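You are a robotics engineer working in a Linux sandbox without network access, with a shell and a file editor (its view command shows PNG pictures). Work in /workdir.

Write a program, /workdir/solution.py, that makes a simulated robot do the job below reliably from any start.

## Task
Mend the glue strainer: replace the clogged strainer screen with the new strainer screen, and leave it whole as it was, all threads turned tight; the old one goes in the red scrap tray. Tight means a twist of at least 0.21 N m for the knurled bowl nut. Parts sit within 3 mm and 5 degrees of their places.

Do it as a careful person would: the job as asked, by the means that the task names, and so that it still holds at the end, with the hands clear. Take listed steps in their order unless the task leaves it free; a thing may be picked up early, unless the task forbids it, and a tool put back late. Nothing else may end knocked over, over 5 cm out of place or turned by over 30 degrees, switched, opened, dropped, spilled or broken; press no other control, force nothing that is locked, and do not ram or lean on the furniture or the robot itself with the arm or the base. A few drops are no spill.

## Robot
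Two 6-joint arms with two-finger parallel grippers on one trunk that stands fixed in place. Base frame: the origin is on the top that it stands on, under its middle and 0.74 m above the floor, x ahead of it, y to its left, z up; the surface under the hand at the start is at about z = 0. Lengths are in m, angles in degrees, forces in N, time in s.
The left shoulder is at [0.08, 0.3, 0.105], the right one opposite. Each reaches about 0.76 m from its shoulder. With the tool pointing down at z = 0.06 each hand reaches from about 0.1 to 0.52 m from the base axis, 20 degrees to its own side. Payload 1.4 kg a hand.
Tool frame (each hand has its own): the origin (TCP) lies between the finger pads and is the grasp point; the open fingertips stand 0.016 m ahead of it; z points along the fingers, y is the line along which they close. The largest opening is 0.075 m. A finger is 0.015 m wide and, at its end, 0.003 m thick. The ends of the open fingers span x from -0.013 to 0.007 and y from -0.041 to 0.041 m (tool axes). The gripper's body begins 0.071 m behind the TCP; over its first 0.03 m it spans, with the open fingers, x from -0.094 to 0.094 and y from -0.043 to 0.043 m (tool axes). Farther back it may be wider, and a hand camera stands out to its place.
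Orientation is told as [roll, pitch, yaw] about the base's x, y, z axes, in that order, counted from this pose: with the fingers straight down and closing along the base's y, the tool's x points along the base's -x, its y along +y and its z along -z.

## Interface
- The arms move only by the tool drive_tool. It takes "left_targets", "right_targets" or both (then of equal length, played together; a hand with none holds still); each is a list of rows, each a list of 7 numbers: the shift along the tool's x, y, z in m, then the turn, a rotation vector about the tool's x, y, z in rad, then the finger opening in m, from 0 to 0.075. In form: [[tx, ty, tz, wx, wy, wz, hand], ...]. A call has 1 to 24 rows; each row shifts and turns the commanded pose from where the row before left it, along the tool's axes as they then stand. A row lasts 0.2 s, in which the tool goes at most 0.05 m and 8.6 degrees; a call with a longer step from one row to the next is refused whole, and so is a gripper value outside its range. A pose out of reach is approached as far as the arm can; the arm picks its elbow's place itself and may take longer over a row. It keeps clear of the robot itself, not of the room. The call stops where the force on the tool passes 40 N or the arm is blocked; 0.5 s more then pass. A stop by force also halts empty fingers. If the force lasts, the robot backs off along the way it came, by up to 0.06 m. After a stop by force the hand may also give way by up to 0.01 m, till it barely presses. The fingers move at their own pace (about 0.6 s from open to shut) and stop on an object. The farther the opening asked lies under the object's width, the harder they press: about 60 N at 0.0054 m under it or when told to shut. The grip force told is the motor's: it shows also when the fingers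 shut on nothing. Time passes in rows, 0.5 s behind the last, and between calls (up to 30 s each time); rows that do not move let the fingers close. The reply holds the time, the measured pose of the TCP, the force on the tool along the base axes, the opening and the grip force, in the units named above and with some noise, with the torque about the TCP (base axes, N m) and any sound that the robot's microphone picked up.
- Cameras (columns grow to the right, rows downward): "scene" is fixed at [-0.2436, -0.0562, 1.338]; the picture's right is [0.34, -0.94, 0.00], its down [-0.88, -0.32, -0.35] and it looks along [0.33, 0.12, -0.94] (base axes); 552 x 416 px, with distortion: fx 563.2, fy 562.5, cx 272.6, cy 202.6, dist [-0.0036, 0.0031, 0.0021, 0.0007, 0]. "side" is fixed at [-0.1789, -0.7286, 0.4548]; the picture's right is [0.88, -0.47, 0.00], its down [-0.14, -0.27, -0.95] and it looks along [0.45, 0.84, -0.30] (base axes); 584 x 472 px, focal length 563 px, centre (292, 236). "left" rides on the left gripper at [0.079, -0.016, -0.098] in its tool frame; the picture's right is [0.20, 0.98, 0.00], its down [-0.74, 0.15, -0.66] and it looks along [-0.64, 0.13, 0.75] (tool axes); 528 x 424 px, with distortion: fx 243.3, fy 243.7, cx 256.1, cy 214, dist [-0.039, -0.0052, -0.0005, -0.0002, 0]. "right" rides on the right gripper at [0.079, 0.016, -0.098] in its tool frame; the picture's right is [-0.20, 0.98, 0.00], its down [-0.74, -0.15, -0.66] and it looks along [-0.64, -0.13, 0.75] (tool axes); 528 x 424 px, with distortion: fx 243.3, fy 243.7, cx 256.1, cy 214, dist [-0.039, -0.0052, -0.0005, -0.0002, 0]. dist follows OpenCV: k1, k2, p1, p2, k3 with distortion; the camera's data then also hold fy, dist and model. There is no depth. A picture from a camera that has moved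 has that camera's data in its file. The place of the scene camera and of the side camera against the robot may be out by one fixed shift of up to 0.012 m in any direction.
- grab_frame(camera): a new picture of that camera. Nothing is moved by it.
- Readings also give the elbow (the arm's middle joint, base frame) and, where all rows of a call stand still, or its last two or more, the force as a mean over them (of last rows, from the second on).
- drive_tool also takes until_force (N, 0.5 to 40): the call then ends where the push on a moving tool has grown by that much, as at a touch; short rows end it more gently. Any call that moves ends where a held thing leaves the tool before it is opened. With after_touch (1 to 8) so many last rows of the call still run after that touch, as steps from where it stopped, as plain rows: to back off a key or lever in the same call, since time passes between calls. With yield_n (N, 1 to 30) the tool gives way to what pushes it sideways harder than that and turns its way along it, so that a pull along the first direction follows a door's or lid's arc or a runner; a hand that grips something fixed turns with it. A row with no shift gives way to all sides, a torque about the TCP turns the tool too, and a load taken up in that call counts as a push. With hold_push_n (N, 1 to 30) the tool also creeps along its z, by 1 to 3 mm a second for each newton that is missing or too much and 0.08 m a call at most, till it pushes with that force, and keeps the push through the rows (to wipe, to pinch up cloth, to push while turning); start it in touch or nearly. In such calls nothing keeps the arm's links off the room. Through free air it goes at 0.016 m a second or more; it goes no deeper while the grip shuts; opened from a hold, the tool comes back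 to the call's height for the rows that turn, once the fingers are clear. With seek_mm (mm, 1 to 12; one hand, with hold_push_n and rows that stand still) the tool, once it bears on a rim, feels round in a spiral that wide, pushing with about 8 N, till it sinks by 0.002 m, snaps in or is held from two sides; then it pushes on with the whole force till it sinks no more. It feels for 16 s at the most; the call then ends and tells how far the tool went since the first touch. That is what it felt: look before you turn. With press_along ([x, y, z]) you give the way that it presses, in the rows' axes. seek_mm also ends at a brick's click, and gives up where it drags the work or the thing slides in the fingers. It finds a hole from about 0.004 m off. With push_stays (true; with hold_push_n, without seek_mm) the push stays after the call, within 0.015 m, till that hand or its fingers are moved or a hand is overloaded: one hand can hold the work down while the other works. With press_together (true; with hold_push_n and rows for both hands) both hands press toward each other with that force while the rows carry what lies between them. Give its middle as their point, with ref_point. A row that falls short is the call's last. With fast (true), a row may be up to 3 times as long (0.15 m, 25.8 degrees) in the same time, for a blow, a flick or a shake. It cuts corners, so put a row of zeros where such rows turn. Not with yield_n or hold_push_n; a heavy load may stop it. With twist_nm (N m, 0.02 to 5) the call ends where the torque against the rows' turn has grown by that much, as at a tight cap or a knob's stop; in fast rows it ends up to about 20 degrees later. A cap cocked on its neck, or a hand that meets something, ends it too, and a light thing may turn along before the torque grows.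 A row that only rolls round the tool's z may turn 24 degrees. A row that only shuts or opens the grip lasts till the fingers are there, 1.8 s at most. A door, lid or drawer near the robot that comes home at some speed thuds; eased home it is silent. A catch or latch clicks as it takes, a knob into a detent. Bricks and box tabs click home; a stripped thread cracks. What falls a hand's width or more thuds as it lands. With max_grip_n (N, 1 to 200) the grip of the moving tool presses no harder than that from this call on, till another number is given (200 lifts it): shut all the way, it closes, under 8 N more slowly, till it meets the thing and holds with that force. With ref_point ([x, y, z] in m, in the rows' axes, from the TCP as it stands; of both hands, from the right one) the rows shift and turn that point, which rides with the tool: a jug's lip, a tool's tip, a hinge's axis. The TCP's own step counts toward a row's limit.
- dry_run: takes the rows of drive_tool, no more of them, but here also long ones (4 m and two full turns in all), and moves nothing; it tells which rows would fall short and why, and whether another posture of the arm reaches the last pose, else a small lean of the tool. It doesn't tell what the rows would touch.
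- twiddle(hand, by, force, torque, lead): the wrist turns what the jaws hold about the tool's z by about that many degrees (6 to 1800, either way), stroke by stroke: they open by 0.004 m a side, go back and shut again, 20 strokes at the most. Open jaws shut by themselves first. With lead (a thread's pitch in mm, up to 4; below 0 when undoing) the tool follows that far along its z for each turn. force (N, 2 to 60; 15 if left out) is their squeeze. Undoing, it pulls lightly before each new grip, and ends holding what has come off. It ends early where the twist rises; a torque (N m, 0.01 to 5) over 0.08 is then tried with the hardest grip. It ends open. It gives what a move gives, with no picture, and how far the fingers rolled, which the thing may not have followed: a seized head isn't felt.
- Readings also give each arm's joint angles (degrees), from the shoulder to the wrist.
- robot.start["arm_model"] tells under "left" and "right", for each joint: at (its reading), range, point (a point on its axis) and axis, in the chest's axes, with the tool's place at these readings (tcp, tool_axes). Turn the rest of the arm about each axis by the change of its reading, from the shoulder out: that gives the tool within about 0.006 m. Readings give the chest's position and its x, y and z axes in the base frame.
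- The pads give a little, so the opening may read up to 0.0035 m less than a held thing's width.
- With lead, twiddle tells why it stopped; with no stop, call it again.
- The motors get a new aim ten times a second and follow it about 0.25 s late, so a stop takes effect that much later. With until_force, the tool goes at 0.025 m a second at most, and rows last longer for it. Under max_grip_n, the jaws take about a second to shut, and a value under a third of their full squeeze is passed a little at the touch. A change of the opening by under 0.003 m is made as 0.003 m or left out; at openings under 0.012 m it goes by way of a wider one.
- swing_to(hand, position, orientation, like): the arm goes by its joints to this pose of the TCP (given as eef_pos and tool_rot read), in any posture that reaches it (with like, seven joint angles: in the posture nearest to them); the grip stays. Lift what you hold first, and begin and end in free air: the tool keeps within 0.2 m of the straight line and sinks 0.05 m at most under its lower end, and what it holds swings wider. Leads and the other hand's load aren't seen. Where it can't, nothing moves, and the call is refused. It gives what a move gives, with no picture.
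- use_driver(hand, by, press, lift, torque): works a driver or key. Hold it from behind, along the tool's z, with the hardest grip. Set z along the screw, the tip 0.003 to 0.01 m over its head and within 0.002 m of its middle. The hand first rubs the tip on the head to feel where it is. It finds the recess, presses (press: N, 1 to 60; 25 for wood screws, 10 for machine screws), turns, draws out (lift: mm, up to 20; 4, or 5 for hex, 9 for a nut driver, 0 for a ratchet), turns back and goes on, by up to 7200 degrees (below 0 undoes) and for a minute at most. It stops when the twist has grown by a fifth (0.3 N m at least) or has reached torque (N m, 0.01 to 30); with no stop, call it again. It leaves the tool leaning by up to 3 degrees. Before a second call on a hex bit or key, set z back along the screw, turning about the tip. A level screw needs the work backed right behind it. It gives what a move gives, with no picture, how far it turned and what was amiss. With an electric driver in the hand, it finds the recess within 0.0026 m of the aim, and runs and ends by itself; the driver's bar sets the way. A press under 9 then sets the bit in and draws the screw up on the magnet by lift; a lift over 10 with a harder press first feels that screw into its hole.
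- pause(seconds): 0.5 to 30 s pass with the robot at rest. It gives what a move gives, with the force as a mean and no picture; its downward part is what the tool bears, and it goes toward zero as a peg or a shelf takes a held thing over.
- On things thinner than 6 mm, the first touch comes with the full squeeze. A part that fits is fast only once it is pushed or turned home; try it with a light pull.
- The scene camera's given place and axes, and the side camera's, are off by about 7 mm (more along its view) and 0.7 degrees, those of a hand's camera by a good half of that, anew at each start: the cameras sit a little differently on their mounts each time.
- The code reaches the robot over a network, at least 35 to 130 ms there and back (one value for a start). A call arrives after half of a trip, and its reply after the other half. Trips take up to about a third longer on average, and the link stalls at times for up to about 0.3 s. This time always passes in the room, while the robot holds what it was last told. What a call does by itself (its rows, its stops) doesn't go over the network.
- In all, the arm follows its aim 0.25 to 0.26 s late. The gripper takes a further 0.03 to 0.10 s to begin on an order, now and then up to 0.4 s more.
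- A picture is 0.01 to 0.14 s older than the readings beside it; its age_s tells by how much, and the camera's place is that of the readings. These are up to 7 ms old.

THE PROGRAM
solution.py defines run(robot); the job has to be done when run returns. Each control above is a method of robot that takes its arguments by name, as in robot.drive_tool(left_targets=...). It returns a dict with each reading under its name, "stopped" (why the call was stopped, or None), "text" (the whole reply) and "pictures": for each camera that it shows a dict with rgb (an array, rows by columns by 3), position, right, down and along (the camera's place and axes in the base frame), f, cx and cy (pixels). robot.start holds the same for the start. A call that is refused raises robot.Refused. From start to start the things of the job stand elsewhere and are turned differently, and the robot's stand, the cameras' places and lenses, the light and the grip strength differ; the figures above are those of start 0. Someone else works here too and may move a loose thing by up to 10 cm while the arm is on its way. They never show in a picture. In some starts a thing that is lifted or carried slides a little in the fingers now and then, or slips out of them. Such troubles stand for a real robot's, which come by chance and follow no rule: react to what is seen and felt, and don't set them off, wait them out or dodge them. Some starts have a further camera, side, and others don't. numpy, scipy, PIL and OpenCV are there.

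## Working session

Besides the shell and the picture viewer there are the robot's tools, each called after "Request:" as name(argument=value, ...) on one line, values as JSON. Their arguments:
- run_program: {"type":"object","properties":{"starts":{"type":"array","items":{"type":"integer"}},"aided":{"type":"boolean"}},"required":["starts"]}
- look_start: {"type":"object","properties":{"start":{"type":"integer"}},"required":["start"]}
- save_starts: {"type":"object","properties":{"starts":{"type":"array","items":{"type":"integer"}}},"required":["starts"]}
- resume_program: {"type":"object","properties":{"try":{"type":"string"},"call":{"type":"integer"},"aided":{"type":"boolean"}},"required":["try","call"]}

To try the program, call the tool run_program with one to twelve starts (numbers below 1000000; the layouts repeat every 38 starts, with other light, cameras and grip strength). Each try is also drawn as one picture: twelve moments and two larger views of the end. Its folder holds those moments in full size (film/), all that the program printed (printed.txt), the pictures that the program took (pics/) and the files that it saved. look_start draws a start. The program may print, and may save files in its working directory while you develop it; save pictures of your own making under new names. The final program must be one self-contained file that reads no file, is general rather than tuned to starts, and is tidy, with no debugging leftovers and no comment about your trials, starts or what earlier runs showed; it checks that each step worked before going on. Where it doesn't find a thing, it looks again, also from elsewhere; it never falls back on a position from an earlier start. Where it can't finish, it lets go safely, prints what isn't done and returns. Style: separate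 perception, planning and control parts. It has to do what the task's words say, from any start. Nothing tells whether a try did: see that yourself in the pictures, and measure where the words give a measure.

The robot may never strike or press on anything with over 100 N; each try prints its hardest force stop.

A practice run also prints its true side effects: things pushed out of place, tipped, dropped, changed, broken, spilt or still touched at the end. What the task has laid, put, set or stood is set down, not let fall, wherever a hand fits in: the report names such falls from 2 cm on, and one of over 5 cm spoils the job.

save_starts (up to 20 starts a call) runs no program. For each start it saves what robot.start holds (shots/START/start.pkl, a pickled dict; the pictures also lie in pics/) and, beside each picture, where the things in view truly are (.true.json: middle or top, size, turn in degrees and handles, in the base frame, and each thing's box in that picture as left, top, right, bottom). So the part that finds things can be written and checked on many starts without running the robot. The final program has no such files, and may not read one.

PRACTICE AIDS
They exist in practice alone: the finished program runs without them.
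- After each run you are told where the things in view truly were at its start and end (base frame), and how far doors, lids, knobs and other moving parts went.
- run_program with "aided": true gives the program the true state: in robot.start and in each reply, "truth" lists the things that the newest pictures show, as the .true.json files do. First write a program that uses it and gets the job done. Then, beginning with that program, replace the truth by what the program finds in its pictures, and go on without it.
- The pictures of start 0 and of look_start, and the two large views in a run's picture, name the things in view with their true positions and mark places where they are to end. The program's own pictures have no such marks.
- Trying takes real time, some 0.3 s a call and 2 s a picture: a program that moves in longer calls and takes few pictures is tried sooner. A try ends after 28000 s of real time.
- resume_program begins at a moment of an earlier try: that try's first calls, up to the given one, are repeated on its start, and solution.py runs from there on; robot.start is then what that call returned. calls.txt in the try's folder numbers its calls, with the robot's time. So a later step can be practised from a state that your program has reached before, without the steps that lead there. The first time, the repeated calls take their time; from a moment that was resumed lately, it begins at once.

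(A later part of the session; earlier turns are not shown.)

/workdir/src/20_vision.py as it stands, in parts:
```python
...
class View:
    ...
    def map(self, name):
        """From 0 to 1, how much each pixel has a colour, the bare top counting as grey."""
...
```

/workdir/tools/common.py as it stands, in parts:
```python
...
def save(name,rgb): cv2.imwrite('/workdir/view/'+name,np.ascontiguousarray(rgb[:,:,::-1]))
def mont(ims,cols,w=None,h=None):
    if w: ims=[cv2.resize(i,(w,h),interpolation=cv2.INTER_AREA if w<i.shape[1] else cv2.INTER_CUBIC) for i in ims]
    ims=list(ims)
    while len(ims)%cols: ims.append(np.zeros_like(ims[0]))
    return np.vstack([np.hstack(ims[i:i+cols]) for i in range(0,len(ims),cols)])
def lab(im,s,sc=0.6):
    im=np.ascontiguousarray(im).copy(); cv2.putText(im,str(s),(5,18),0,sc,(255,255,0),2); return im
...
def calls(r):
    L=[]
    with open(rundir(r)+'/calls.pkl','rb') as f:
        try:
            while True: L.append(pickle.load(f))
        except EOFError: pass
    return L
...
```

```bash
cd /workdir && cat src/50_task.py
```

```text
# ======================================================================================
# Task
# ======================================================================================

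ASIDE, SCRAP, STUD_SEAT = "aside", "into the tray", "onto the stud"
ATTEMPTS = 5
PRESS = 5 * MM          # how far the command goes beyond a seat; the soft joints make a few newtons of it
TIGHT = 0.35            # N m


class Job:
    def __init__(self, robot):
        self.robot, self.scene = robot, Scene()
        self.arms = [Arm(robot, side) for side in SIDES]
        self.cameras = Cameras(robot, self.arms)
        self.at_work = None         # the arm that is not resting
        self.way_back = None        # the pose straight above its hand while that is down among things
        self.calibrated = []
        self.nut = self.scene.stack[-1]
        self.nut_is_loose = False

    # ---- getting about

    def stud(self):
        return place_of(self.scene.frames[STRAINER])

    def other(self, arm):
        return self.arms[1 - self.arms.index(arm)]

    def robot_solids(self, viewer=None):
        return [solid for arm in self.arms for solid in arm_capsules(arm.model.body, arm.joints(), arm is not viewer)]

    def space(self, arm, opening, without=(), load=False):
        """Where the arm is free to be, the other one staying where it is or will be sent."""
        other = self.other(arm)
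        leaving = other is self.at_work
        solids = self.scene.solids(without) + arm_capsules(other.model.body, other.joints(), not leaving)[3 * leaving:]
        spheres = part_spheres(arm.load, arm.in_hand) if load else np.empty((0, 4))
        return Space(arm.model, solids, opening, spheres)

    def free_space(self, arm):
        return self.space(arm, arm.opening(), load=arm.load is not None)

    def travel(self, arm, goal):
        """Go round everything to a posture or a tool pose."""
        space = self.free_space(arm)
        goal = space.solve(goal) if goal.ndim == 2 else goal
        if not np.isfinite(goal).all():
            raise Trouble("a pose is out of reach")
        for margin in (MARGIN, MARGIN / 2):
            route = space.route(arm.joints(), goal, margin)
            if route is not None:
                LOG('travel', arm=arm, route=route)
                return arm.follow(route)
        raise Trouble("there is no free way")

    def rest(self, arm):
        self.travel(arm, resting_posture(self.free_space(arm)))

    def employ(self, arm):
        """Make this the arm at work, with the other one resting."""
        other = self.other(arm)
        if self.at_work is not arm:
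            self.at_work = other
            self.rest(other)
            self.at_work = arm
            arm.wake(other.reading)
        else:
            other.wake(arm.reading)
            if place_of(other.tool())[2] < 0.15:
                self.rest(other)
                arm.wake(other.reading)
        if arm not in self.calibrated:
            self.calibrate(arm)

    def back_out(self, arm):
        if self.way_back is not None:
            arm.slide(self.way_back)
            self.way_back = None

    # ---- looking

    def survey(self):
        """Find the things in the first pictures."""
        scene, robot, pictures = self.scene, self.robot_solids(), self.robot.start["pictures"]
        views = [self.cameras.fixed(name, pictures[name]) for name in self.cameras.fixed_names]
        for thing in (LEAFLET, STRAINER, TRAY, scene.new_screen):
            for view in views + [View(pictures[side]) for side in SIDES if thing is LEAFLET]:
                if scene.search(view, thing, robot):
                    scene.track(view, thing, robot)
                    break
        if STRAINER not in scene.frames:
            self.find(STRAINER)
        self.arms.sort(key=lambda arm: np.linalg.norm(self.stud()[:2] - arm.chain.base))
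        for arm in self.arms:
            arm.model.anchor = scene.frames[STRAINER]
        self.employ(self.arms[0])
        for thing in (TRAY, scene.new_screen):
            if thing not in scene.frames:
                self.find(thing)

    def calibrate(self, arm):
        """Learn how the arm truly stands, from its camera's view of its fingers and of the strainer."""
        points = self.stud() + np.outer([0.0, 0.15], UP)
        self.travel(arm, self.viewpoint(arm, points, 0.05, []))
        for opening in (FULL_OPENING, 0.045, 0.025, FULL_OPENING):
            arm.set_jaws(opening)
            learn_fingers(arm.model, self.cameras.bare(arm), arm.opening())
        tried, good = [], 0
        while good < 6:
            if len(tried) == 12:
                raise Trouble(f"the {arm.side} hand's camera does not make out the strainer")
            if tried:
                self.travel(arm, self.viewpoint(arm, points, 0.03 if good > 1 else 0.05, tried))
            tried.append(arm.joints())
            good += learn_strainer(arm.model, self.cameras.hand(arm), arm.read, self.scene.stack)
        self.calibrated.append(arm)

    def viewpoint(self, arm, points, margin, tried, hiders=()):
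        """A posture from which the hand sees the points: a near one, or one unlike those tried."""
        postures = viewpoints(self.free_space(arm), points, margin, hiders)
        if not len(postures):
            raise Trouble("there is no place to look from")
        effort = np.linalg.norm(postures - arm.joints(), axis=1)
        novelty = np.linalg.norm(postures[:, None] - tried, axis=2).min(1) if tried else 0
        return postures[(novelty - 0.2 * effort).argmax()]

    def loose_things(self):
        return [thing for thing in self.scene.frames if thing is not STRAINER]

    def watch(self):
        """See from the scene camera whether someone has moved something."""
        view, robot = self.cameras.fixed("scene"), self.robot_solids()
        for thing in self.loose_things():
            was = self.scene.frames[thing]
            self.scene.track(view, thing, robot)
            if np.linalg.norm(place_of(self.scene.frames[thing]) - place_of(was)) < 10 * MM:
                self.scene.frames[thing] = was

    def look(self, arm, at_stud=False):
        """Take a picture with the hand; learn from it how the load sits and where the stud is."""
        view = self.cameras.hand(arm)
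        if arm.load is not None:
            self.check_load(arm, view)
        if at_stud:
            learn_strainer(arm.model, view, arm.read, self.scene.stack)
        LOG('look', arm=arm, view=view, job=self)
        return view

    def check_load(self, arm, view):
        if not arm.holds(arm.load):
            raise Trouble(f"the {arm.load.name} has slipped out of the fingers")
        camera, view.frame = view.frame, arm.model.true_mount()
        sighting = sight_in_hand(view, arm.load, arm.in_hand, GRIP_POINT)
        if sighting.matched > 0.5:
            arm.in_hand = sighting.frame
        view.leave_out(arm.load.body[0].moved(arm.in_hand).corners())
        view.frame = camera

    def look_down(self, arm):
        """Bring up to date where the things round the hand are. Returns those that the picture shows."""
        view, robot, below = self.look(arm), self.robot_solids(arm), place_of(arm.tool()) * [1, 1, 0]
        near = [thing for thing in self.loose_things() if thing is not LEAFLET
                and np.linalg.norm(place_of(self.scene.frames[thing]) - below) < 0.2]
        return [thing for thing in near if self.scene.track(view, thing, robot)]

    def find(self, thing):
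        """Look for a thing everywhere, with the fixed cameras and then with the hands."""
        was = place_of(self.scene.frames.pop(thing)) if thing in self.scene.frames else np.array([0.2, 0, 0])
        unseen = place_of(grid((0.0, 0.4), (-0.4, 0.41), 0.05))
        for arm in sorted(self.arms, key=lambda arm: arm is not self.at_work):
            spots = unseen[np.linalg.norm(unseen[:, :2] - arm.chain.base, axis=1) < 0.45]
            while len(spots):
                spot = spots[np.linalg.norm(spots - was, axis=1).argmin()]
                spots = spots[np.linalg.norm(spots - spot, axis=1) > 0.1]
                self.employ(arm)
                try:
                    self.travel(arm, self.viewpoint(arm, spot[None], MARGIN, [], self.scene.solids()))
                except Trouble:
                    continue
                if (self.scene.search(self.look(arm), thing, self.robot_solids(arm))
                        or self.scene.search(self.cameras.fixed("scene"), thing, self.robot_solids())):
                    return
        raise Trouble(f"the {thing.name} is nowhere to be seen")

    # ---- taking hold

    def work_space(self, arm, part, where):
        """Where the hand is free to be while it takes a part from a place or puts it there."""
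        without = [part] + {ASIDE: [], SCRAP: [TRAY], STUD_SEAT: self.scene.stack}[where]
        return self.space(arm, opening_for(part), without)

    def heading_at(self, arm, part, in_hand, where, place):
        """The best heading for working at a place, and the room that it leaves."""
        top = hover_height(part, where is STUD_SEAT)
        headings, room = best_headings(self.work_space(arm, part, where), place[None], in_hand, top)
        return headings[0], room[0]

    def goal_place(self, part, where):
        if where is STUD_SEAT:
            return self.stud() + part.seat * UP
        return place_of(self.scene.frames[TRAY]) + TRAY_FLOOR * UP

    def choose_grip(self, part, goal):
        """The arm, the part's pose in its hand and the heading with most room to take it and to put it."""
        source, place = STUD_SEAT if part in self.scene.stack else ASIDE, place_of(self.scene.frame(part))
        options = []
        for arm in self.arms:
            for pitch in PITCHES:
                in_hand = grip_of(part, pitch)
                heading, room = self.heading_at(arm, part, in_hand, source, place)
                if goal is not ASIDE and room > 0:
                    room = min(room, self.heading_at(arm, part, in_hand, goal, self.goal_place(part, goal))[1])
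                merit = min(room, 0.02) - 0.02 * abs(pitch - part.pitch) - 0.008 * (arm is not self.arms[0])
                options.append((merit, room, arm, in_hand, heading))
        _, room, *grip = max(options, key=lambda option: option[0])
        LOG('grip', part=part.name, side=grip[0].side, room=room, pitch=np.arccos(-grip[1][2, 2]) / DEG, heading=wrap(grip[2] - grip[0].chain.bearing(place)) / DEG)
        if room < 3 * MM:
            raise Trouble(f"there is no room to take the {part.name}")
        return grip

    def take(self, part, goal):
        """Take a part off the stud or up from the top. Returns the arm that holds it."""
        self.watch()
        if part not in self.scene.stack and part not in self.scene.frames:
            self.find(part)
        arm, in_hand, heading = self.choose_grip(part, goal)
        self.employ(arm)
        arm.set_jaws(opening_for(part))
        if part in self.scene.stack:
            self.take_off(arm, part, in_hand, heading)
        else:
            self.pick_up(arm, part, in_hand, heading)
        return arm

    def come_over(self, arm, tool):
        self.travel(arm, tool)
        self.way_back = tool

    def shut_on(self, arm, part, frame):
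        """Shut the fingers on a part that stands at this pose."""
        arm.set_jaws(0, part.squeeze)
        if not arm.holds(part):
            raise Trouble(f"the fingers missed the {part.name}")
        tool = arm.tool()
        in_hand = inverse(tool) @ level_pose(*frame[:2, 3], yaw_of(tool) + np.pi, frame[2, 3])
        axis = carry(in_hand, np.outer([part.reach], UP))[0]
        arm.load, arm.in_hand = part, nudge(in_hand, [0, -axis[1], 0, 0, 0, 0])

    def take_off(self, arm, part, in_hand, heading):
        seat = self.goal_place(part, STUD_SEAT)
        hover = tool_for(self.stud() + hover_height(part, True) * UP, heading, in_hand)
        self.come_over(arm, raised(hover, 0.012 * (part.height < 0.03)))
        self.look(arm, at_stud=True)
        if part is self.nut and not self.nut_is_loose:
            self.unscrew(arm, in_hand, heading)
        else:
            arm.slide(tool_for(seat + 8 * MM * UP, heading, in_hand))
            self.look(arm, at_stud=True)
            arm.close_in(tool_for(seat, heading, in_hand))
            arm.settle(tool_for(seat, heading, in_hand), 1.2 * MM)
            self.shut_on(arm, part, pose(seat))
        self.scene.stack.remove(part)
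        self.way_back = hover
        arm.slide(hover, 0.008)
        self.way_back = None
        self.look(arm)

    def pick_up(self, arm, part, in_hand, heading):
        def grasp(height=0.0):
            return tool_for(place_of(self.scene.frames[part]) + height * UP, heading, in_hand)

        def check_place(within):
            was = place_of(self.scene.frames[part])
            if part not in self.look_down(arm):
                del self.scene.frames[part]
                raise Trouble(f"the {part.name} is not where it was")
            if np.linalg.norm(place_of(self.scene.frames[part]) - was) > within:
                raise Trouble(f"the {part.name} has been moved")

        above = max(FLOOR + MARGIN, part.height + 0.025) - part.reach
        self.come_over(arm, grasp(above))
        check_place(20 * MM)
        if self.work_space(arm, part, ASIDE).clearance(np.array([grasp(above), grasp()])) < 2 * MM:
            raise Trouble(f"there is no room to take the {part.name}")
        arm.close_in(grasp(part.height + 0.012 - part.reach), 0.012)
        check_place(8 * MM)
        arm.close_in(grasp(3 * MM))
        arm.close_in(grasp())
        self.shut_on(arm, part, self.scene.frames[part])
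        self.way_back = grasp(hover_height(part, False))
        del self.scene.frames[part]
        self.back_out(arm)
        self.look(arm)

    # ---- letting go

    def let_go(self, arm):
        arm.set_jaws(opening_for(arm.load))
        arm.load = None

    def set_down(self, arm, place, heading, where):
        part = arm.load

        def holding(height):
            return tool_for(place + height * UP, heading, arm.in_hand)

        self.come_over(arm, holding(hover_height(part, False) - place[2]))
        seen = self.look_down(arm)
        if where is SCRAP:
            if TRAY not in seen:
                self.way_back = None
                self.find(TRAY)
            if TRAY not in seen or np.linalg.norm(self.goal_place(part, SCRAP) - place) > 0.02:
                raise Trouble("the tray is not where it was")
            place = self.goal_place(part, SCRAP)
        elif self.space(arm, opening_for(part), load=True).clearance(np.array([holding(0.0)])) < 5 * MM:
            raise Trouble("the place is not free")
        arm.close_in(holding(10 * MM), 0.012)
        arm.close_in(holding(-PRESS), 0.004)
        frame = arm.load_frame()
        LOG('down', arm=arm)
        self.let_go(arm)
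        self.way_back = raised(arm.tool(), max(FLOOR + MARGIN, part.height + 0.025) - part.reach)
        if where is ASIDE:
            self.scene.frames[part] = level_pose(*frame[:2, 3])
        self.back_out(arm)
        if where is ASIDE and part not in self.look_down(arm):
            del self.scene.frames[part]
            raise Trouble(f"the {part.name} does not stand where it was put")

    def put_aside(self, arm):
        found = parking_places(self.space(arm, opening_for(arm.load), load=True), arm.load, arm.in_hand, self.stud())
        if found is None:
            raise Trouble(f"there is no place for the {arm.load.name}")
        self.set_down(arm, *found, ASIDE)

    def put_in_tray(self, arm):
        place = self.goal_place(arm.load, SCRAP)
        heading, room = self.heading_at(arm, arm.load, arm.in_hand, SCRAP, place)
        if room < 3 * MM:
            self.put_aside(arm)
            raise Trouble("the tray is out of reach with this grip")
        self.set_down(arm, place, heading, SCRAP)

    def over_stud(self, arm, heading, height, aside=(0, 0)):
        """The tool pose that holds the load on the stud's axis with its underside at a height."""
        return tool_for(self.stud() + [*aside, height], heading, arm.in_hand)

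    def load_height(self, arm):
        return place_of(arm.load_frame())[2]

    def thread_on(self, arm, heading, rest):
        """Bring the load over the stud and down to the height `rest`, or at least past its entry."""
        part = arm.load
        self.come_over(arm, self.over_stud(arm, heading, hover_height(part, True)))
        self.look(arm, at_stud=True)
        arm.settle(self.over_stud(arm, heading, hover_height(part, True)), 1.5 * MM)
        for _ in range(3):
            if part.entry < STUD_TOP:
                arm.slide(self.over_stud(arm, heading, part.entry + 12 * MM), 0.008)
                self.look(arm, at_stud=True)
            for height in (8, 5.5, 3):
                arm.close_in(self.over_stud(arm, heading, part.entry + height * MM))
                if height == 8:
                    self.look(arm, at_stud=True)
            LOG('entry', arm=arm, job=self)
            arm.close_in(self.over_stud(arm, heading, max(part.entry - 9 * MM, rest - PRESS)), 0.003)
            LOG('entered', arm=arm, job=self)
            if self.load_height(arm) < max(part.entry - 5 * MM, rest + 2 * MM):
                return
            arm.slide(self.over_stud(arm, heading, part.entry + 12 * MM))
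        raise Trouble(f"the {part.name} does not go onto the stud")

    def put_on_stud(self, arm):
        part = arm.load
        heading, room = self.heading_at(arm, part, arm.in_hand, STUD_SEAT, self.goal_place(part, STUD_SEAT))
        if room < 3 * MM:
            self.put_aside(arm)
            raise Trouble("the stud is out of reach with this grip")
        if part is self.nut:
            self.thread_on(arm, heading, part.seat + THREAD_PITCH * THREAD_TURNS)
            self.screw_tight(arm, heading)
        else:
            self.thread_on(arm, heading, part.seat)
            arm.slide(self.over_stud(arm, heading, part.seat - PRESS), 0.005)
            LOG('seated', arm=arm, job=self)
            self.let_go(arm)
        self.scene.stack.append(part)
        self.back_out(arm)
        self.look(arm, at_stud=True)

    # ---- the nut

    def stroke(self, arm, in_hand, start, end, height, rise, **options):
        """Turn the hand round the stud from one heading to another."""
        u = np.linspace(0, 1, int(abs(end - start) / (7.8 * DEG)) + 2)[1:]
        return arm.sweep(tool_for(self.stud() + np.outer(height + rise * u, UP), start + (end - start) * u, in_hand),
                         **options)

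    def regrip(self, arm, in_hand, start, end, height):
        """Open, turn the hand back and shut it on the nut again."""
        arm.set_jaws(opening_for(self.nut))
        arm.load = None
        hindrance = self.stroke(arm, in_hand, start, end, height, 0)
        if hindrance:
            raise Trouble(f"the hand was held up: {hindrance}")
        arm.settle(tool_for(self.stud() + height * UP, end, in_hand), 1.5 * MM, 2)
        self.shut_on(arm, self.nut, pose(self.stud() + height * UP))

    def lifts(self, arm, in_hand, heading, height):
        """Whether the nut follows a light pull."""
        before = self.load_height(arm)
        arm.slide(tool_for(self.stud() + (height + 9 * MM) * UP, heading, in_hand), 0.004)
        LOG('pull', rise=self.load_height(arm) - before, arm=arm)
        if self.load_height(arm) - before > 4 * MM:
            return True
        arm.slide(tool_for(self.stud() + height * UP, heading, in_hand))
        return False

    def unscrew(self, arm, in_hand, middle):
        nut, turns = self.nut, 0.0
        first, last = stroke_headings(self.work_space(arm, nut, STUD_SEAT), self.stud(), nut, in_hand, middle)
        LOG('strokes', first=(first - middle) / DEG, last=(last - middle) / DEG)

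        def height():
            return nut.seat + THREAD_PITCH * min(turns, THREAD_TURNS)

        arm.slide(tool_for(self.stud() + height() * UP, middle, in_hand))
        self.look(arm, at_stud=True)
        heading = middle
        while turns < 2 * THREAD_TURNS:
            self.regrip(arm, in_hand, heading, first, height())
            heading = first
            for end in [middle, last] if turns > THREAD_TURNS - 0.5 else [last]:
                below, turns = height(), turns + (end - heading) / (2 * np.pi)
                hindrance = self.stroke(arm, in_hand, heading, end, below, height() - below)
                LOG('undo', turns=turns, arm=arm, stop=hindrance)
                if hindrance:
                    raise Trouble(f"the nut does not turn: {hindrance}")
                heading = end
                if end == middle and self.lifts(arm, in_hand, middle, height()):
                    return
        raise Trouble("the nut does not come off")

    def screw_tight(self, arm, middle):
        nut, turns = self.nut, 0.0
        in_hand = arm.in_hand
        first, last = stroke_headings(self.work_space(arm, nut, STUD_SEAT), self.stud(), nut, in_hand, middle)
        heading = middle

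        def height():
            return nut.seat + THREAD_PITCH * max(THREAD_TURNS - turns, 0)

        self.stroke(arm, in_hand, middle, last, height() - 4 * MM, 0)
        heading = last
        while turns < 2 * THREAD_TURNS:
            above, turns = height(), turns + (last - first) / (2 * np.pi)
            hindrance = self.stroke(arm, in_hand, last, first, above - 3 * MM, height() - above, twist_nm=TIGHT)
            LOG('screw', turns=turns, arm=arm, stop=hindrance)
            if hindrance:
                self.let_go(arm)
                return
            self.regrip(arm, in_hand, first, last, height())
        raise Trouble("the nut does not come tight")

    # ---- the steps

    def recover(self):
        arm = self.at_work
        if arm.load is not None and not arm.holds(arm.load):
            arm.load = None
        if arm.load is None:
            arm.set_jaws(max(arm.opening() + 0.02, 0.05))
        self.back_out(arm)

    def move(self, part, goal):
        put = {ASIDE: self.put_aside, SCRAP: self.put_in_tray, STUD_SEAT: self.put_on_stud}[goal]
        for attempts_left in reversed(range(ATTEMPTS)):
            try:
                return put(self.at_work if self.at_work.load is part else self.take(part, goal))
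            except Trouble as trouble:
                LOG('TROUBLE', what=str(trouble))
                self.recover()
                if not attempts_left:
                    raise

    def run(self):
        screen, retainer, bowl, collar, nut = self.scene.stack
        steps = [(part, ASIDE) for part in (nut, collar, bowl, retainer)] + [(screen, SCRAP)]
        steps += [(part, STUD_SEAT) for part in (self.scene.new_screen, retainer, bowl, collar, nut)]
        try:
            self.survey()
            while steps:
                LOG('STEP', part=steps[0][0].name, goal=steps[0][1])
                self.move(*steps[0])
                steps.pop(0)
            self.rest(self.at_work)
            print("Done: the strainer has its new screen and is tight; the old screen is in the tray.")
        except Trouble as trouble:
            print(f"Stopped: {trouble}. Not done:", "; ".join(f"{part.name} {goal}" for part, goal in steps))


def run(robot):
    Job(robot).run()
```

```bash
cd /workdir && cat build.py tools/devhook.py tools/devlog.py tools/common.py tools/vis.py; ls runs/012_start4 runs/012_start4/pics | head -120
```

```text
import sys,glob,re
mode=sys.argv[1]
s='\n\n\n'.join(open(f).read().strip('\n') for f in sorted(glob.glob('/workdir/src/*.py')))+'\n'
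if mode=='final':
    s=re.sub(r'^ *LOG\(.*\n','',s,flags=re.M).replace('except Trouble as trouble:\n                self.recover','except Trouble:\n                self.recover')
else:
    s+=open('/workdir/tools/devlog.py').read()+open('/workdir/tools/devhook.py').read()
    for a in sys.argv[2:]:
        if ':' in a: r,n=a.split(':'); s+=f"REPLAY=({glob.glob('/workdir/runs/'+r+'*')[0]+'/calls.pkl'!r},{n})\n"
        else: s+=open(a).read()
open('/workdir/solution.py','w').write(s); compile(s,'solution.py','exec'); print(len(s.splitlines()),'lines')


import time as _time
np.set_printoptions(precision=1, suppress=True, linewidth=220)
_R = [None]; _HOOK = [None]; _T0 = _time.process_time()
_NAMES = {'nut': 'knurled bowl nut', 'collar': 'red sealing collar', 'bowl': 'clear strainer bowl', 'retainer': 'blue screen retainer',
          'clogged screen': 'clogged strainer screen', 'new screen': 'new strainer screen', 'scrap tray': 'red scrap tray'}
def _true(name):
    t = _R[0].truth.get(_NAMES.get(name))
    return (np.array(t['centre']) * 1e3, t['yaw'], t['tilt']) if t else None
def LOG(tag, **k):
    if _HOOK[0]: _HOOK[0](tag, k)
    r = _R[0]; out = []
    if tag == 'sight':
        b = k['best']
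        if b.frame is None: return
        out = [k['thing'], 'n', k['n'], 'at', place_of(b.frame) * 1e3, 'col %.2f sight %.2f match %.2f merit %.2f' % (b.colour, b.in_sight, b.matched, b.merit())]
    elif tag == 'strainer':
        f = k['fit']; tip = lambda F: carry(F, np.array([[0, 0, .14]]))[0]
        out = ['sight %.2f match %.2f' % (f.in_sight, f.matched), 'tip', (tip(f.frame) - tip(k['expected'])) * 1e3]
    elif tag == 'travel': out = [k['arm'].side, len(k['route']), k['route'][-1] / DEG]
    else:
        for n, v in k.items():
            if n == 'arm':
                out += ['tool', place_of(v.tool()) * 1e3, 'lag', step_between(v.aim, v.chain.forward(v.read))[[0, 1, 2, 5]] / [MM, MM, MM, DEG], 'F', v.value('force'), 'M', np.round(v.value('torque'), 2).tolist(), 'op', v.opening()]
                if v.load is not None:
                    F = v.load_frame(); out += ['| load', carry(F, np.array([[0, 0, v.load.height / 2]]))[0] * 1e3, 'tilt', F[:2, 2] / DEG, 'true', _true(v.load.name)]
            elif n not in ('view', 'job'): out += [n, np.round(v, 4) if isinstance(v, float) else v]
    print('%3d %5.1f %3.0f %s' % (r.n, r.t, _time.process_time() - _T0, tag), *out)
_run = run
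def run(robot):
    _R[0] = _Rec(robot, globals().get('REPLAY'))
    try: _run(_R[0])
    except Exception:
        import traceback; print(traceback.format_exc()); _b.print('CRASH', traceback.format_exc()[-300:])
    _b.print(open('out.txt').read().splitlines()[-1][:200], '| troubles', open('out.txt').read().count('TROUBLE'))


import builtins as _b, pickle as _pk
_out = open('out.txt', 'w')
def print(*a, **k): _b.print(*a, **k, file=_out, flush=True)
class _Rec:
    """Logs every call; can replay the first calls of an earlier log."""
    def __init__(s, robot, replay=None):
        s._r = robot; s.Refused = robot.Refused; s.start = robot.start; s._f = open('calls.pkl', 'wb'); s._replay = []
        if replay:
            L = []
            with open(replay[0], 'rb') as f:
                try:
                    while True: L.append(_pk.load(f))
                except EOFError: pass
            s.start = L[0][2]; s._replay = L[1:replay[1] + 1]
        s.n = 0; s.t = 0; s.truth = {}; s._note(('start', {}, s.start))
    def _note(s, e):
        _pk.dump(e, s._f); s._f.flush()
        if isinstance(e[2], dict):
            s.t = e[2].get('t', s.t)
            for t in e[2].get('truth', []): s.truth[t['name']] = t
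    def __getattr__(s, name):
        def call(**kw):
            s.n += 1
            if s._replay:
                e = s._replay.pop(0); assert e[0] == name, ('replay diverged', s.n, e[0], name); r = e[2]
            else:
                try: r = getattr(s._r, name)(**kw)
                except s.Refused as x: r = str(x)
            s._note((name, kw, r))
            if isinstance(r, str): raise s.Refused(r)
            return r
        return call
import pickle, json, os, glob, numpy as np, cv2
def load(s): return pickle.load(open(f'/workdir/shots/{s}/start.pkl','rb'))
def truth(s):
    T={}
    for f in glob.glob(f'/workdir/shots/{s}/pics/*.true.json'):
        for t in json.load(open(f))['things']: T.setdefault(t['name'],t)
    return T
STARTS=sorted(int(x) for x in os.listdir('/workdir/shots') if os.path.exists(f'/workdir/shots/{x}/start.pkl'))
def save(name,rgb): cv2.imwrite('/workdir/view/'+name,np.ascontiguousarray(rgb[:,:,::-1]))
def mont(ims,cols,w=None,h=None):
    if w: ims=[cv2.resize(i,(w,h),interpolation=cv2.INTER_AREA if w<i.shape[1] else cv2.INTER_CUBIC) for i in ims]
    ims=list(ims)
    while len(ims)%cols: ims.append(np.zeros_like(ims[0]))
    return np.vstack([np.hstack(ims[i:i+cols]) for i in range(0,len(ims),cols)])
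def lab(im,s,sc=0.6):
    im=np.ascontiguousarray(im).copy(); cv2.putText(im,str(s),(5,18),0,sc,(255,255,0),2); return im
def rundir(r): return (glob.glob(f"/workdir/runs/{r}")+sorted(glob.glob(f"/workdir/runs/{r}_*")))[0]
def runlog(r): return pickle.load(open(rundir(r)+"/log.pkl","rb"))
def pics(L): return [(e[1],e[2],e[3]['pictures'][e[2]],e[3]) for e in L if e[0]=='pic']
def calls(r):
    L=[]
    with open(rundir(r)+'/calls.pkl','rb') as f:
        try:
            while True: L.append(pickle.load(f))
        except EOFError: pass
    return L
def src(*names):
    g={}
    for n in names: 
        f=(glob.glob(f'/workdir/src/{n}*')+glob.glob(f'/workdir/{n}'))[0]; exec(compile(open(f).read(),f,'exec'),g)
    return g
import sys; sys.path.insert(0,'/workdir/tools')
from common import *
def draw(view,outlines,sc=2,box=None,im=None):
    if im is None: im=cv2.resize(np.clip(view.rgb,0,255).astype(np.uint8),None,fx=sc,fy=sc,interpolation=cv2.INTER_CUBIC)
    for o in outlines:
        px=view.pixels(o.points); ok=(o.weight[:,0]>0)&(view.at(view.open,px)>0)
        for u in px[ok]: cv2.circle(im,tuple(((u+.5)*sc-.5).round().astype(int).tolist()),1 if sc>2 else 0,(0,255,0),-1)
    if box is not None:
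        x0,y0,w,h=[int(b*sc) for b in box]; im=cv2.copyMakeBorder(im,900,900,900,900,0)[y0+900:y0+900+h,x0+900:x0+900+w]
    return im
runs/012_start4:
calls.pkl
calls.txt
film
film.png
out.txt
pics
printed.txt
solution.py

runs/012_start4/pics:
000_left.json
000_left.png
000_right.json
000_right.png
000_scene.json
000_scene.png
000_side.json
000_side.png
005_left.json
005_left.png
008_left.json
008_left.png
010_left.json
010_left.png
012_left.json
012_left.png
013_left.json
013_left.png
015_left.json
015_left.png
018_left.json
018_left.png
020_left.json
020_left.png
022_left.json
022_left.png
024_left.json
024_left.png
025_scene.json
025_scene.png
028_left.json
028_left.png
030_left.json
030_left.png
126_left.json
126_left.png
128_left.json
128_left.png
134_left.json
134_left.png
135_scene.json
135_scene.png
138_left.json
138_left.png
140_left.json
140_left.png
145_left.json
145_left.png
148_left.json
148_left.png
153_left.json
153_left.png
154_scene.json
154_scene.png
157_left.json
157_left.png
159_left.json
159_left.png
165_left.json
165_left.png
167_left.json
167_left.png
172_left.json
172_left.png
174_scene.json
174_scene.png
176_left.json
176_left.png
177_scene.json
177_scene.png
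179_left.json
179_left.png
180_scene.json
180_scene.png
182_left.json
182_left.png
183_scene.json
183_scene.png
186_left.json
186_left.png
189_scene.json
189_scene.png
191_left.json
191_left.png
192_scene.json
192_scene.png
194_left.json
194_left.png
195_scene.json
195_scene.png
197_left.json
197_left.png
198_scene.json
198_scene.png
201_left.json
201_left.png
204_scene.json
204_scene.png
206_left.json
206_left.png
207_scene.json
207_scene.png
209_left.json
209_left.png
210_scene.json
210_scene.png
212_left.json
212_left.png
213_scene.json
```

```bash
cd /workdir && cat > /tmp/m1.py <<'E'
import sys; sys.path.insert(0,'/workdir/tools')
from common import *
L=calls(sys.argv[1]); ims=[]
for n in map(int,sys.argv[2:]):
    e=L[n]; cam=e[1]['camera']; ims.append(lab(e[2]['pictures'][cam]['rgb'],n))
save('m.png',mont(ims,3,528,424))
E
python /tmp/m1.py 012 135 137 142 144 146 156; cat runs/012_start4/calls.txt | sed -n 1,10p; head -110 runs/012_start4/out.txt | cut -c1-260
```

```text
1 6.5 s drive_tool
2 9.9 s drive_tool
3 10.6 s drive_tool
4 10.7 s grab_frame
5 11.8 s drive_tool
6 11.8 s grab_frame
7 12.8 s drive_tool
8 12.8 s grab_frame
9 13.8 s drive_tool
10 13.8 s grab_frame
  0   0.0   1 sight leaflet n 102484 at [362.8 244.    0. ] col 0.36 sight 0.54 match 0.81 merit 0.96
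  0   0.0   1 sight leaflet n 243 at [362.5 233.1   0. ] col 0.38 sight 0.55 match 0.70 merit 0.90
  0   0.0   1 sight leaflet n 21894 at [362.8 244.    0. ] col 0.37 sight 0.54 match 0.81 merit 0.96
  0   0.0   2 sight strainer n 43512 at [175.1 152.8   0.1] col 1.74 sight 1.00 match 0.73 merit 2.47
  0   0.0   2 sight strainer n 243 at [174.8 152.8   0.2] col 1.72 sight 1.00 match 0.71 merit 2.43
  0   0.0   2 sight scrap tray n 77328 at [ 203.  -162.    -0.1] col 1.00 sight 1.00 match 0.88 merit 1.87
  0   0.0   2 sight scrap tray n 243 at [ 204.9 -161.9   -0.1] col 1.00 sight 1.00 match 0.85 merit 1.85
  0   0.0   3 sight new screen n 14782 at [115.8  -4.6   0.1] col 0.70 sight 1.00 match 0.92 merit 1.62
  0   0.0   3 sight new screen n 81 at [115.8  -4.7   0.1] col 0.70 sight 1.00 match 0.93 merit 1.63
  0   0.0   3 travel right 2 [-60.  -14.4 104.4  70.1  90.    0. ]
  1   6.5   3 travel left 3 [ 72.8 -34.  106.2  84.4  96.8  15.3]
 11  13.8   4 strainer sight 1.00 match 0.87 tip [ -7.2 -25.3  11.8]
 11  13.8   4 travel left 2 [ 77.  -33.4 106.   84.3  98.5  17. ]
 13  15.6   4 strainer sight 0.92 match 0.88 tip [-0.2 -1.6  1.4]
 13  15.6   4 travel left 2 [ 24.2 -30.  105.6  87.   82.8 -21.7]
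 15  18.5   5 strainer sight 0.86 match 0.89 tip [-1.   4.4 -3.2]
 15  18.5   5 travel left 2 [ 53.2 -26.3 104.8  87.7  86.  -12.1]
 17  20.9   5 strainer sight 0.97 match 0.87 tip [-1.3 -0.2 -0.4]
 17  20.9   5 travel left 2 [ 49.1 -22.3 104.4  86.2  83.2 -25.3]
 19  22.2   5 strainer sight 0.93 match 0.91 tip [ 0.4  0.1 -0.3]
 19  22.2   5 travel left 2 [ 48.5 -22.5 104.6  86.   83.  -25.6]
 21  23.2   5 strainer sight 0.93 match 0.90 tip [ 0.   0.3 -0.2]
 21  23.2   5 STEP part nut goal aside
 22  23.2   5 sight leaflet n 243 at [363.8 233.3   0. ] col 0.52 sight 0.55 match 0.66 merit 1.01
 22  23.2   5 sight leaflet n 22485 at [364.1 233.4   0.1] col 0.49 sight 0.54 match 0.67 merit 0.98
 22  23.2   5 sight scrap tray n 243 at [ 203.7 -162.2   -0.2] col 0.97 sight 1.00 match 0.96 merit 1.93
 22  23.2   5 sight new screen n 81 at [115.8  -4.6   0.1] col 0.70 sight 1.00 match 0.93 merit 1.63
 22  23.2   5 grip part nut side left room 0.0219 pitch 10.0 heading -2.8136
 23  24.7   5 travel left 2 [ 53.4 -17.  104.3  83.3  88.9  -1.2]
 25  26.4   5 strainer sight 0.89 match 0.89 tip [-0.3  0.9  0.6]
 25  26.4   5 look tool [174.  153.6 187.9] lag [ 0.  -0.4  1.3 -0.2] F [-0.8  3.  -3.2] M [-0.08, -0.04, -0.03] op 0.0514
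 25  26.4   5 strokes first -85.0 last 85.0
 27  27.8   5 strainer sight 0.93 match 0.87 tip [-0.6  0.1 -0.2]
 27  27.8   5 look tool [173.4 154.4 155.3] lag [-0.8 -0.2  1.5 -0. ] F [ 1.1 -0.4  1. ] M [0.04, 0.06, -0.01] op 0.0514
 31  37.8   5 undo turns 0.4722 tool [172.1 152.3 153.7] lag [-1.   0.4  0.2 -0.7] F [0.1 0.3 0.5] M [0.06, 0.13, -0.08] op 0.0306 | load [174.5 153.6 142.6] tilt [ 0.1 -0.4] true (array([170., 150., 143.]), 80.0, 0) stop None
 36  51.1   5 undo turns 0.9444 tool [172.5 152.5 154.2] lag [ 0.3 -0.4 -1.1 -0.6] F [ 0.5 -0.9  0. ] M [0.19, 0.04, -0.02] op 0.031 | load [174.4 153.6 143.5] tilt [ 0.4 -0.3] true (array([170., 150., 143.]), -112.0, 0) stop None
 41  64.0   6 undo turns 1.4167 tool [171.9 152.1 155.1] lag [-0.4  0.   1.  -0.4] F [1.1 1.6 2.5] M [0.22, 0.15, -0.11] op 0.0304 | load [173.6 153.2 143.7] tilt [ 0.1 -0.2] true (array([170., 150., 144.]), 57.0, 0) stop None
 47  77.7   6 undo turns 1.8889 tool [173.6 152.9 155.4] lag [ 0.6  1.4 -0.4 -0.5] F [-0.2 -1.2  0.9] M [0.09, -0.01, -0.07] op 0.0307 | load [174.6 153.4 144.4] tilt [-0.3 -0.1] true (array([170., 150., 144.]), -133.0, 0) stop None
 52  91.0   6 undo turns 2.3611 tool [172.6 152.4 155.7] lag [ 0.9 -0.6 -1.2 -0.3] F [-0.2  0.4  1. ] M [-0.11, 0.05, -0.08] op 0.0307 | load [174.1 153.3 145.1] tilt [ 0.2 -0.7] true (array([170., 150., 145.]), 35.0, 0) stop None
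 56 103.3   6 undo turns 2.8333 tool [171.5 151.8 156.5] lag [-0.3 -1.1 -1.  -0.5] F [ 0.6  0.9 -0.5] M [-0.14, 0.09, -0.09] op 0.0304 | load [173.6 153.1 145.5] tilt [ 0.5 -0.5] true (array([170., 150., 145.]), -155.0, 0) stop None
 60 115.1   6 undo turns 3.3056 tool [172.4 152.5 157.8] lag [ 0.7 -0.5 -0.2 -0.4] F [ 0.9 -1.9  3.1] M [0.11, 0.06, -0.07] op 0.0309 | load [173.8 153.3 146.4] tilt [ 0.  -0.3] true (array([170., 150., 146.]), 15.0, 0) stop None
 66 129.4   6 undo turns 3.7778 tool [172.7 152.2 157.6] lag [-1.2  1.3  0.9 -0.6] F [1.4 0.4 2.6] M [-0.08, 0.07, -0.08] op 0.0307 | load [174.5 153.2 146.7] tilt [-0.1  0.3] true (array([170., 150., 147.]), -177.0, 0) stop None
 72 143.9   6 undo turns 4.25 tool [172.8 151.9 158.4] lag [-1.  -0.  -0.7 -0.5] F [2.6 0.  1.8] M [-0.12, 0.01, -0.11] op 0.0304 | load [174.5 152.9 147.5] tilt [ 0.3 -0.4] true (array([170., 150., 147.]), -6.0, 0) stop None
 77 156.6   6 undo turns 4.7222 tool [172.4 152.5 158.9] lag [ 0.4  0.3 -0.2 -0.5] F [-0.9 -2.   0.1] M [0.16, -0.05, -0.08] op 0.031 | load [173.9 153.4 147.5] tilt [ 0.4 -0.3] true (array([170., 150., 148.]), 163.0, 0) stop None
 81 168.9   6 undo turns 5.1944 tool [173.4 152.5 158.8] lag [ 1.4  0.3 -0.9 -0.7] F [-0.8  1.9 -0.1] M [0.0, 0.02, -0.05] op 0.0304 | load [174.5 153.2 148.4] tilt [-0.2 -0.5] true (array([170., 150., 148.]), -31.0, 0) stop None
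 85 181.2   6 undo turns 5.6667 tool [173.3 152.6 159.9] lag [ 1.3  0.3 -0.4 -0.5] F [ 1.2 -0.6  1.4] M [0.08, 0.1, -0.04] op 0.0306 | load [174.2 153.2 149. ] tilt [-0.1 -0.5] true (array([170., 150., 149.]), 140.0, 0) stop None
 89 191.5   6 undo turns 5.9028 tool [172.7 155.2 160.6] lag [ 0.   0.3 -0.1 -0.7] F [3.8 0.7 1.7] M [-0.11, 0.59, -0.14] op 0.031 | load [174.  153.4 149.5] tilt [-0.4 -0.8] true (array([170., 150., 149.]), -136.0, 0) stop None
 90 192.8   6 pull rise 0.0003 tool [173.3 155.7 160.9] lag [ 0.6  0.8 -9.  -0.5] F [-1.8  0.6 -9.5] M [-0.09, -0.19, 0.01] op 0.031 | load [174.5 154.  149.8] tilt [ 0.1 -1.1] true (array([170., 150., 149.]), -136.0, 0)
 92 196.5   6 undo turns 6.1389 tool [172.1 152.  160.7] lag [-0.  -0.1 -0.  -0.4] F [-1.5  0.9  0.1] M [0.05, -0.04, -0.08] op 0.031 | load [174.  153.2 149.7] tilt [ 0.5 -0.5] true (array([170., 150., 150.]), -51.0, 0) stop None
 96 206.2   6 undo turns 6.375 tool [172.9 154.8 161.4] lag [ 0.2  0.1  0.6 -0.3] F [ 0.5 -2.   1.4] M [0.05, 0.0, -0.04] op 0.0304 | load [173.7 153.6 149.8] tilt [-0.  -0.1] true (array([170., 150., 150.]), 33.0, 1) stop None
 97 207.6   6 pull rise 0.0063 tool [172.9 155.  167.7] lag [ 0.3  0.2 -2.  -0.2] F [-0.7 -0.1 -1.3] M [-0.02, -0.03, 0.02] op 0.0304 | load [173.8 153.9 156.1] tilt [-0.  -0.1] true (array([170., 150., 156.]), 33.0, 1)
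 99 208.5   6 sight nut n 1 at [ 0.9  0.3 21. ] col 1.00 sight 0.64 match 0.97 merit 1.77
 99 208.5   6 sight nut n 585 at [ 0.3  0.4 21.7] col 1.00 sight 0.64 match 0.98 merit 1.79
 99 208.5   6 look tool [173.8 154.7 174.3] lag [ 1.2 -0.2 -1.3 -0.1] F [-1.3 -0.1 -1.2] M [-0.01, -0.02, 0.01] op 0.0304 | load [175.6 152.7 162.4] tilt [-0.7  0.2] true (array([170., 150., 162.]), 34.0, 1)
 99 208.5   7 travel left 3 [56.6 16.4 88.6 67.5 93.5 28.2]
101 212.3   7 sight nut n 1 at [ 0.8  0.3 21.2] col 0.99 sight 0.64 match 1.00 merit 1.79
101 212.3   7 sight nut n 585 at [ 0.9  0.4 21.1] col 0.99 sight 0.64 match 1.00 merit 1.79
101 212.3   7 look tool [246.9  12.5 111.4] lag [-0.6  1.7  0.4 -0.2] F [-1.   1.6 -1.2] M [0.03, 0.01, -0.07] op 0.0304 | load [249.3  11.5  99.4] tilt [ 0.2 -0.1] true (array([237.,   5.,  97.]), 60.0, 1)
101 212.3   7 sight scrap tray n 243 at [ 222.6 -160.9   -0.2] col 0.80 sight 0.71 match 0.91 merit 1.57
101 212.3   7 sight new screen n 730 at [191.8  79.7  -0. ] col 0.07 sight 0.46 match 0.20 merit 0.20
103 216.4   7 down tool [248.   10.4  22.9] lag [-0.2  1.   8.9 -0. ] F [ 0.6 -0.1  5.9] M [0.02, 0.1, -0.03] op 0.0304 | load [250.4   9.4  10.9] tilt [-0.3  0.2] true (array([238.,   3.,   9.]), 61.0, 1)
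106 219.7   7 look tool [250.9   8.2 100.8] lag [ 1.2  0.6 -3.8 -0.1] F [ 0.1  0.1 -0.7] M [-0.03, 0.02, -0.02] op 0.0514
106 219.7   7 sight scrap tray n 243 at [ 225.5 -161.1   -0.4] col 0.77 sight 0.65 match 0.74 merit 1.37
106 219.7   7 sight new screen n 654 at [200.2  71.4   0. ] col 0.18 sight 0.56 match 0.05 merit 0.22
106 219.7   7 sight nut n 81 at [251.9   9.2   0.9] col 0.63 sight 1.00 match 0.94 merit 1.57
106 219.7   7 STEP part collar goal aside
107 219.7   7 sight leaflet n 243 at [362.3 232.5   0. ] col 0.47 sight 0.55 match 0.55 merit 0.88
107 219.7   8 sight leaflet n 22485 at [359.6 233.6  -0. ] col 0.52 sight 0.55 match 0.52 merit 0.91
107 219.7   8 sight scrap tray n 243 at [ 214.8 -162.1   -0.1] col 0.85 sight 1.00 match 0.48 merit 1.33
107 219.7   8 sight new screen n 81 at [115.8  -4.7   0.1] col 0.70 sight 1.00 match 0.91 merit 1.61
107 219.7   8 sight nut n 16 at [245.   16.7   0. ] col 0.39 sight 0.21 match 0.33 merit 0.54
107 219.7   8 sight nut n 1115 at [238.3  14.3   0. ] col 0.51 sight 0.30 match 0.30 merit 0.68
107 219.7   8 grip part collar side left room 0.018 pitch 10.0 heading -3.0671
108 221.4   8 travel left 2 [ 53.9 -16.9 104.1  83.5  89.2  -0.9]
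110 223.8   8 strainer sight 0.83 match 0.82 tip [-0.2  0.   0.3]
110 223.8   8 look tool [172.5 152.2 183.9] lag [-1.  -2.2 -1.4  0.2] F [-0.9 -0.7  0.2] M [0.01, -0.04, 0.04] op 0.0444
112 225.2   8 strainer sight 0.91 match 0.87 tip [-0.3 -0.5 -0.2]
112 225.2   8 look tool [173.8 156.1 151.8] lag [-0.1  1.1  0.8  0.4] F [ 0.6 -0.4  0.9] M [0.02, -0.01, 0.06] op 0.0444
117 230.9   8 sight collar n 1 at [ 2.6  0.1 16. ] col 1.00 sight 0.66 match 0.91 merit 1.74
117 230.9   8 sight collar n 585 at [ 3.3  0.1 15. ] col 1.00 sight 0.66 match 0.93 merit 1.75
117 230.9   8 look tool [174.2 152.7 174.1] lag [ 1. -0.  0.  0.] F [-0.3  1.7 -0.9] M [0.0, -0.05, 0.04] op 0.0232 | load [174.4 152.6 162.3] tilt [-0.7  0.7] true (array([171., 148., 161.]), -90.0, 0)
117 230.9   9 travel left 3 [  7.9 -11.5 118.6  65.8  85.8 -27.4]
119 234.9   9 sight collar n 1 at [ 3.   0.2 15.5] col 0.99 sight 0.67 match 0.94 merit 1.76
119 234.9   9 sight collar n 585 at [ 3.   0.2 15.5] col 0.99 sight 0.67 match 0.94 merit 1.76
119 234.9   9 look tool [277.1 277.6 106.7] lag [-3.  -2.3  0.5  0.1] F [-0.5 -0.9  0.5] M [-0.01, -0.01, -0.01] op 0.0232 | load [276.8 278.   95.4] tilt [ 0.2 -0. ] true (array([281., 267.,  94.]), -70.0, 1)
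121 239.0   9 down tool [282.2 280.3  17.3] lag [ 1.4 -0.   8.   0.1] F [1.3 1.  7.9] M [-0.1, 0.11, -0.03] op 0.0232 | load [282.  280.7   6.1] tilt [-0.1 -0.2] true (array([287., 271.,   5.]), -70.0, 0)
124 242.5   9 look tool [286.5 286.  102.9] lag [-0.4  0.5 -1.4 -0. ] F [ 0.  -0.8 -1.6] M [-0.03, -0.04, -0.02] op 0.0442
124 242.5   9 sight collar n 81 at [284.3 281.1   0.6] col 1.00 sight 1.00 match 0.82 merit 1.82
124 242.5   9 STEP part bowl goal aside
125 242.5  10 sight leaflet n 243 at [362.6 232.5   0. ] col 0.33 sight 0.55 match 0.66 merit 0.81
125 242.5  10 sight leaflet n 22485 at [363.1 244.1   0. ] col 0.38 sight 0.54 match 0.67 merit 0.88
125 242.5  10 sight scrap tray n 243 at [ 204.  -162.    -0.2] col 0.97 sight 1.00 match 0.98 merit 1.95
125 242.5  10 sight new screen n 81 at [115.8  -4.6   0.1] col 0.70 sight 1.00 match 0.92 merit 1.62
125 242.5  10 sight nut n 81 at [244.2   4.2   0. ] col 1.00 sight 1.00 match 0.94 merit 1.94
125 242.5  10 grip part bowl side left room 0.033 pitch 25.0 heading 16.9722
126 244.1  10 travel left 2 [ 58.1 -26.3 102.   82.   99.   21.5]
128 246.9  10 strainer sight 0.40 match 0.85 tip [ 0.4 -0.1  0.4]
128 246.9  10 look tool [170.4 154.3 220.6] lag [ 0.6 -0.8 -1.5 -0.2] F [0.2 0.5 0.7] M [-0.02, -0.03, 0.01] op 0.0742
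130 249.5  10 strainer sight 0.78 match 0.79 tip [ 1.1  0.1 -0.4]
130 249.5  10 look tool [170.2 154.3 119.2] lag [-0.2 -0.9  1.   0.2] F [0.5 0.5 1. ] M [-0.02, 0.01, -0.05] op 0.0742
135 257.4  10 sight bowl n 1 at [25.5  0.7 61.2] col 0.44 sight 0.72 match 0.77 merit 1.10
135 257.4  10 sight bowl n 585 at [24.6  0.9 61.9] col 0.48 sight 0.72 match 0.66 merit 1.04
135 257.4  10 look tool [169.  156.  221.1] lag [-1.6  1.1 -1.6 -0.1] F [ 0.6  1.1 -2.3] M [-0.02, -0.01, -0.06] op 0.055 | load [171.3 155.  195.8] tilt [-0.2  0.1] true (array([169., 152., 195.]), -90.0, 0)
135 257.4  11 travel left 3 [-18.9 -25.5 117.5  68.8 104.7  33.4]
137 262.2  11 sight bowl n 1 at [24.8  0.2 61.7] col 0.11 sight 0.73 match 0.45 merit 0.49
137 262.2  11 sight bowl n 585 at [24.5 -0.1 69.4] col 0.16 sight 0.76 match 0.37 merit 0.48
137 262.2  11 look tool [246.3 380.5 156.4] lag [-2.8 -2.2  0.1 -0.6] F [-0.1 -0.3  0.3] M [0.01, 0.02, 0.01] op 0.055 | load [247.2 382.5 131.1] tilt [0.3 0.3] true (array([258., 374., 130.]), -1.0, 1)
137 262.2  11 sight collar n 631 at [362.  393.5   0. ] col 0.00 sight 0.82 match 0.17 merit 0.15
139 266.0  11 down tool [249.8 384.1  67.5] lag [ 0.2 -1.5  7.  -0.1] F [ 0.2 -0.7  5.5] M [0.0, 0.29, 0.03] op 0.055 | load [251.2 386.3  42.3] tilt [-1.  -0.2] true (array([262., 377.,  41.]), 0.0, 0)
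142 268.7  11 look tool [248.8 385.7 116.5] lag [ 0.  -1.1 -2.3  0. ] F [-0.1  0.3 -0.1] M [0.02, -0.03, 0.0] op 0.0741
```

View /workdir/view/m.png

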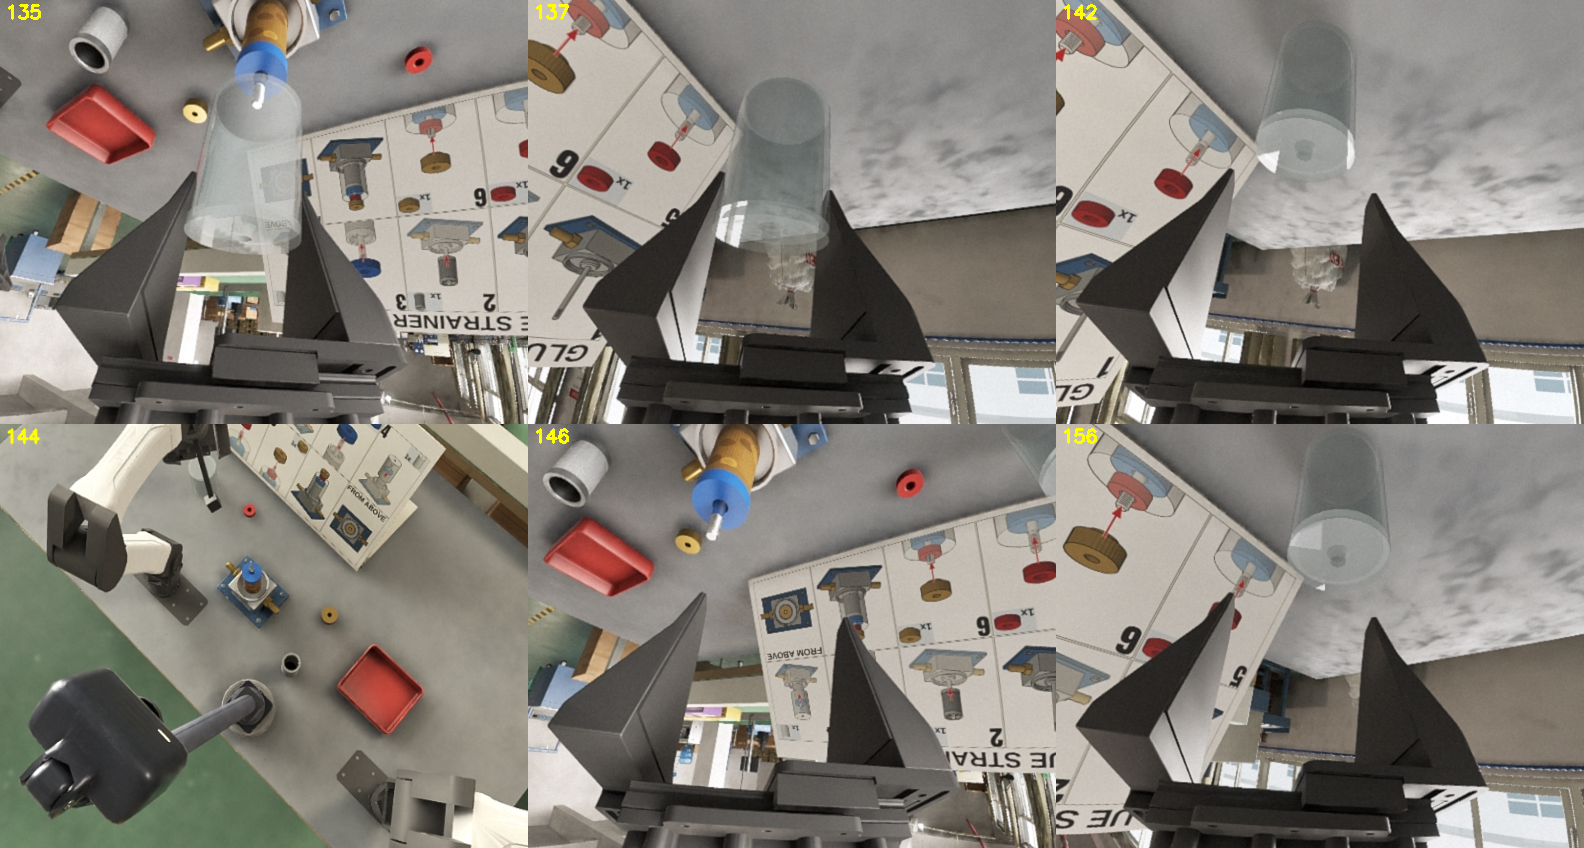

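```bash
cd /workdir && cat > /tmp/m2.py <<'E'
import sys; sys.path.insert(0,'/workdir/tools')
from common import *
L=calls(sys.argv[1]); ims=[]
for n in map(int,sys.argv[2:]):
    e=L[n]; cam=e[1]['camera']; rgb=e[2]['pictures'][cam]['rgb'].astype(np.float32)
    l=np.log(cv2.GaussianBlur(rgb,(0,0),1.2)+8)
    c=(l[...,1]+l[...,2])/2-l[...,0]
    c=c-np.median(c)
    im=np.clip(128+c*1000,0,255).astype(np.uint8)
    ims.append(lab(np.dstack([im]*3),n))
save('m.png',mont(ims,3,528,424))
E
python /tmp/m2.py 012 135 137 142 153 146 156
```

```text
(no output)
```

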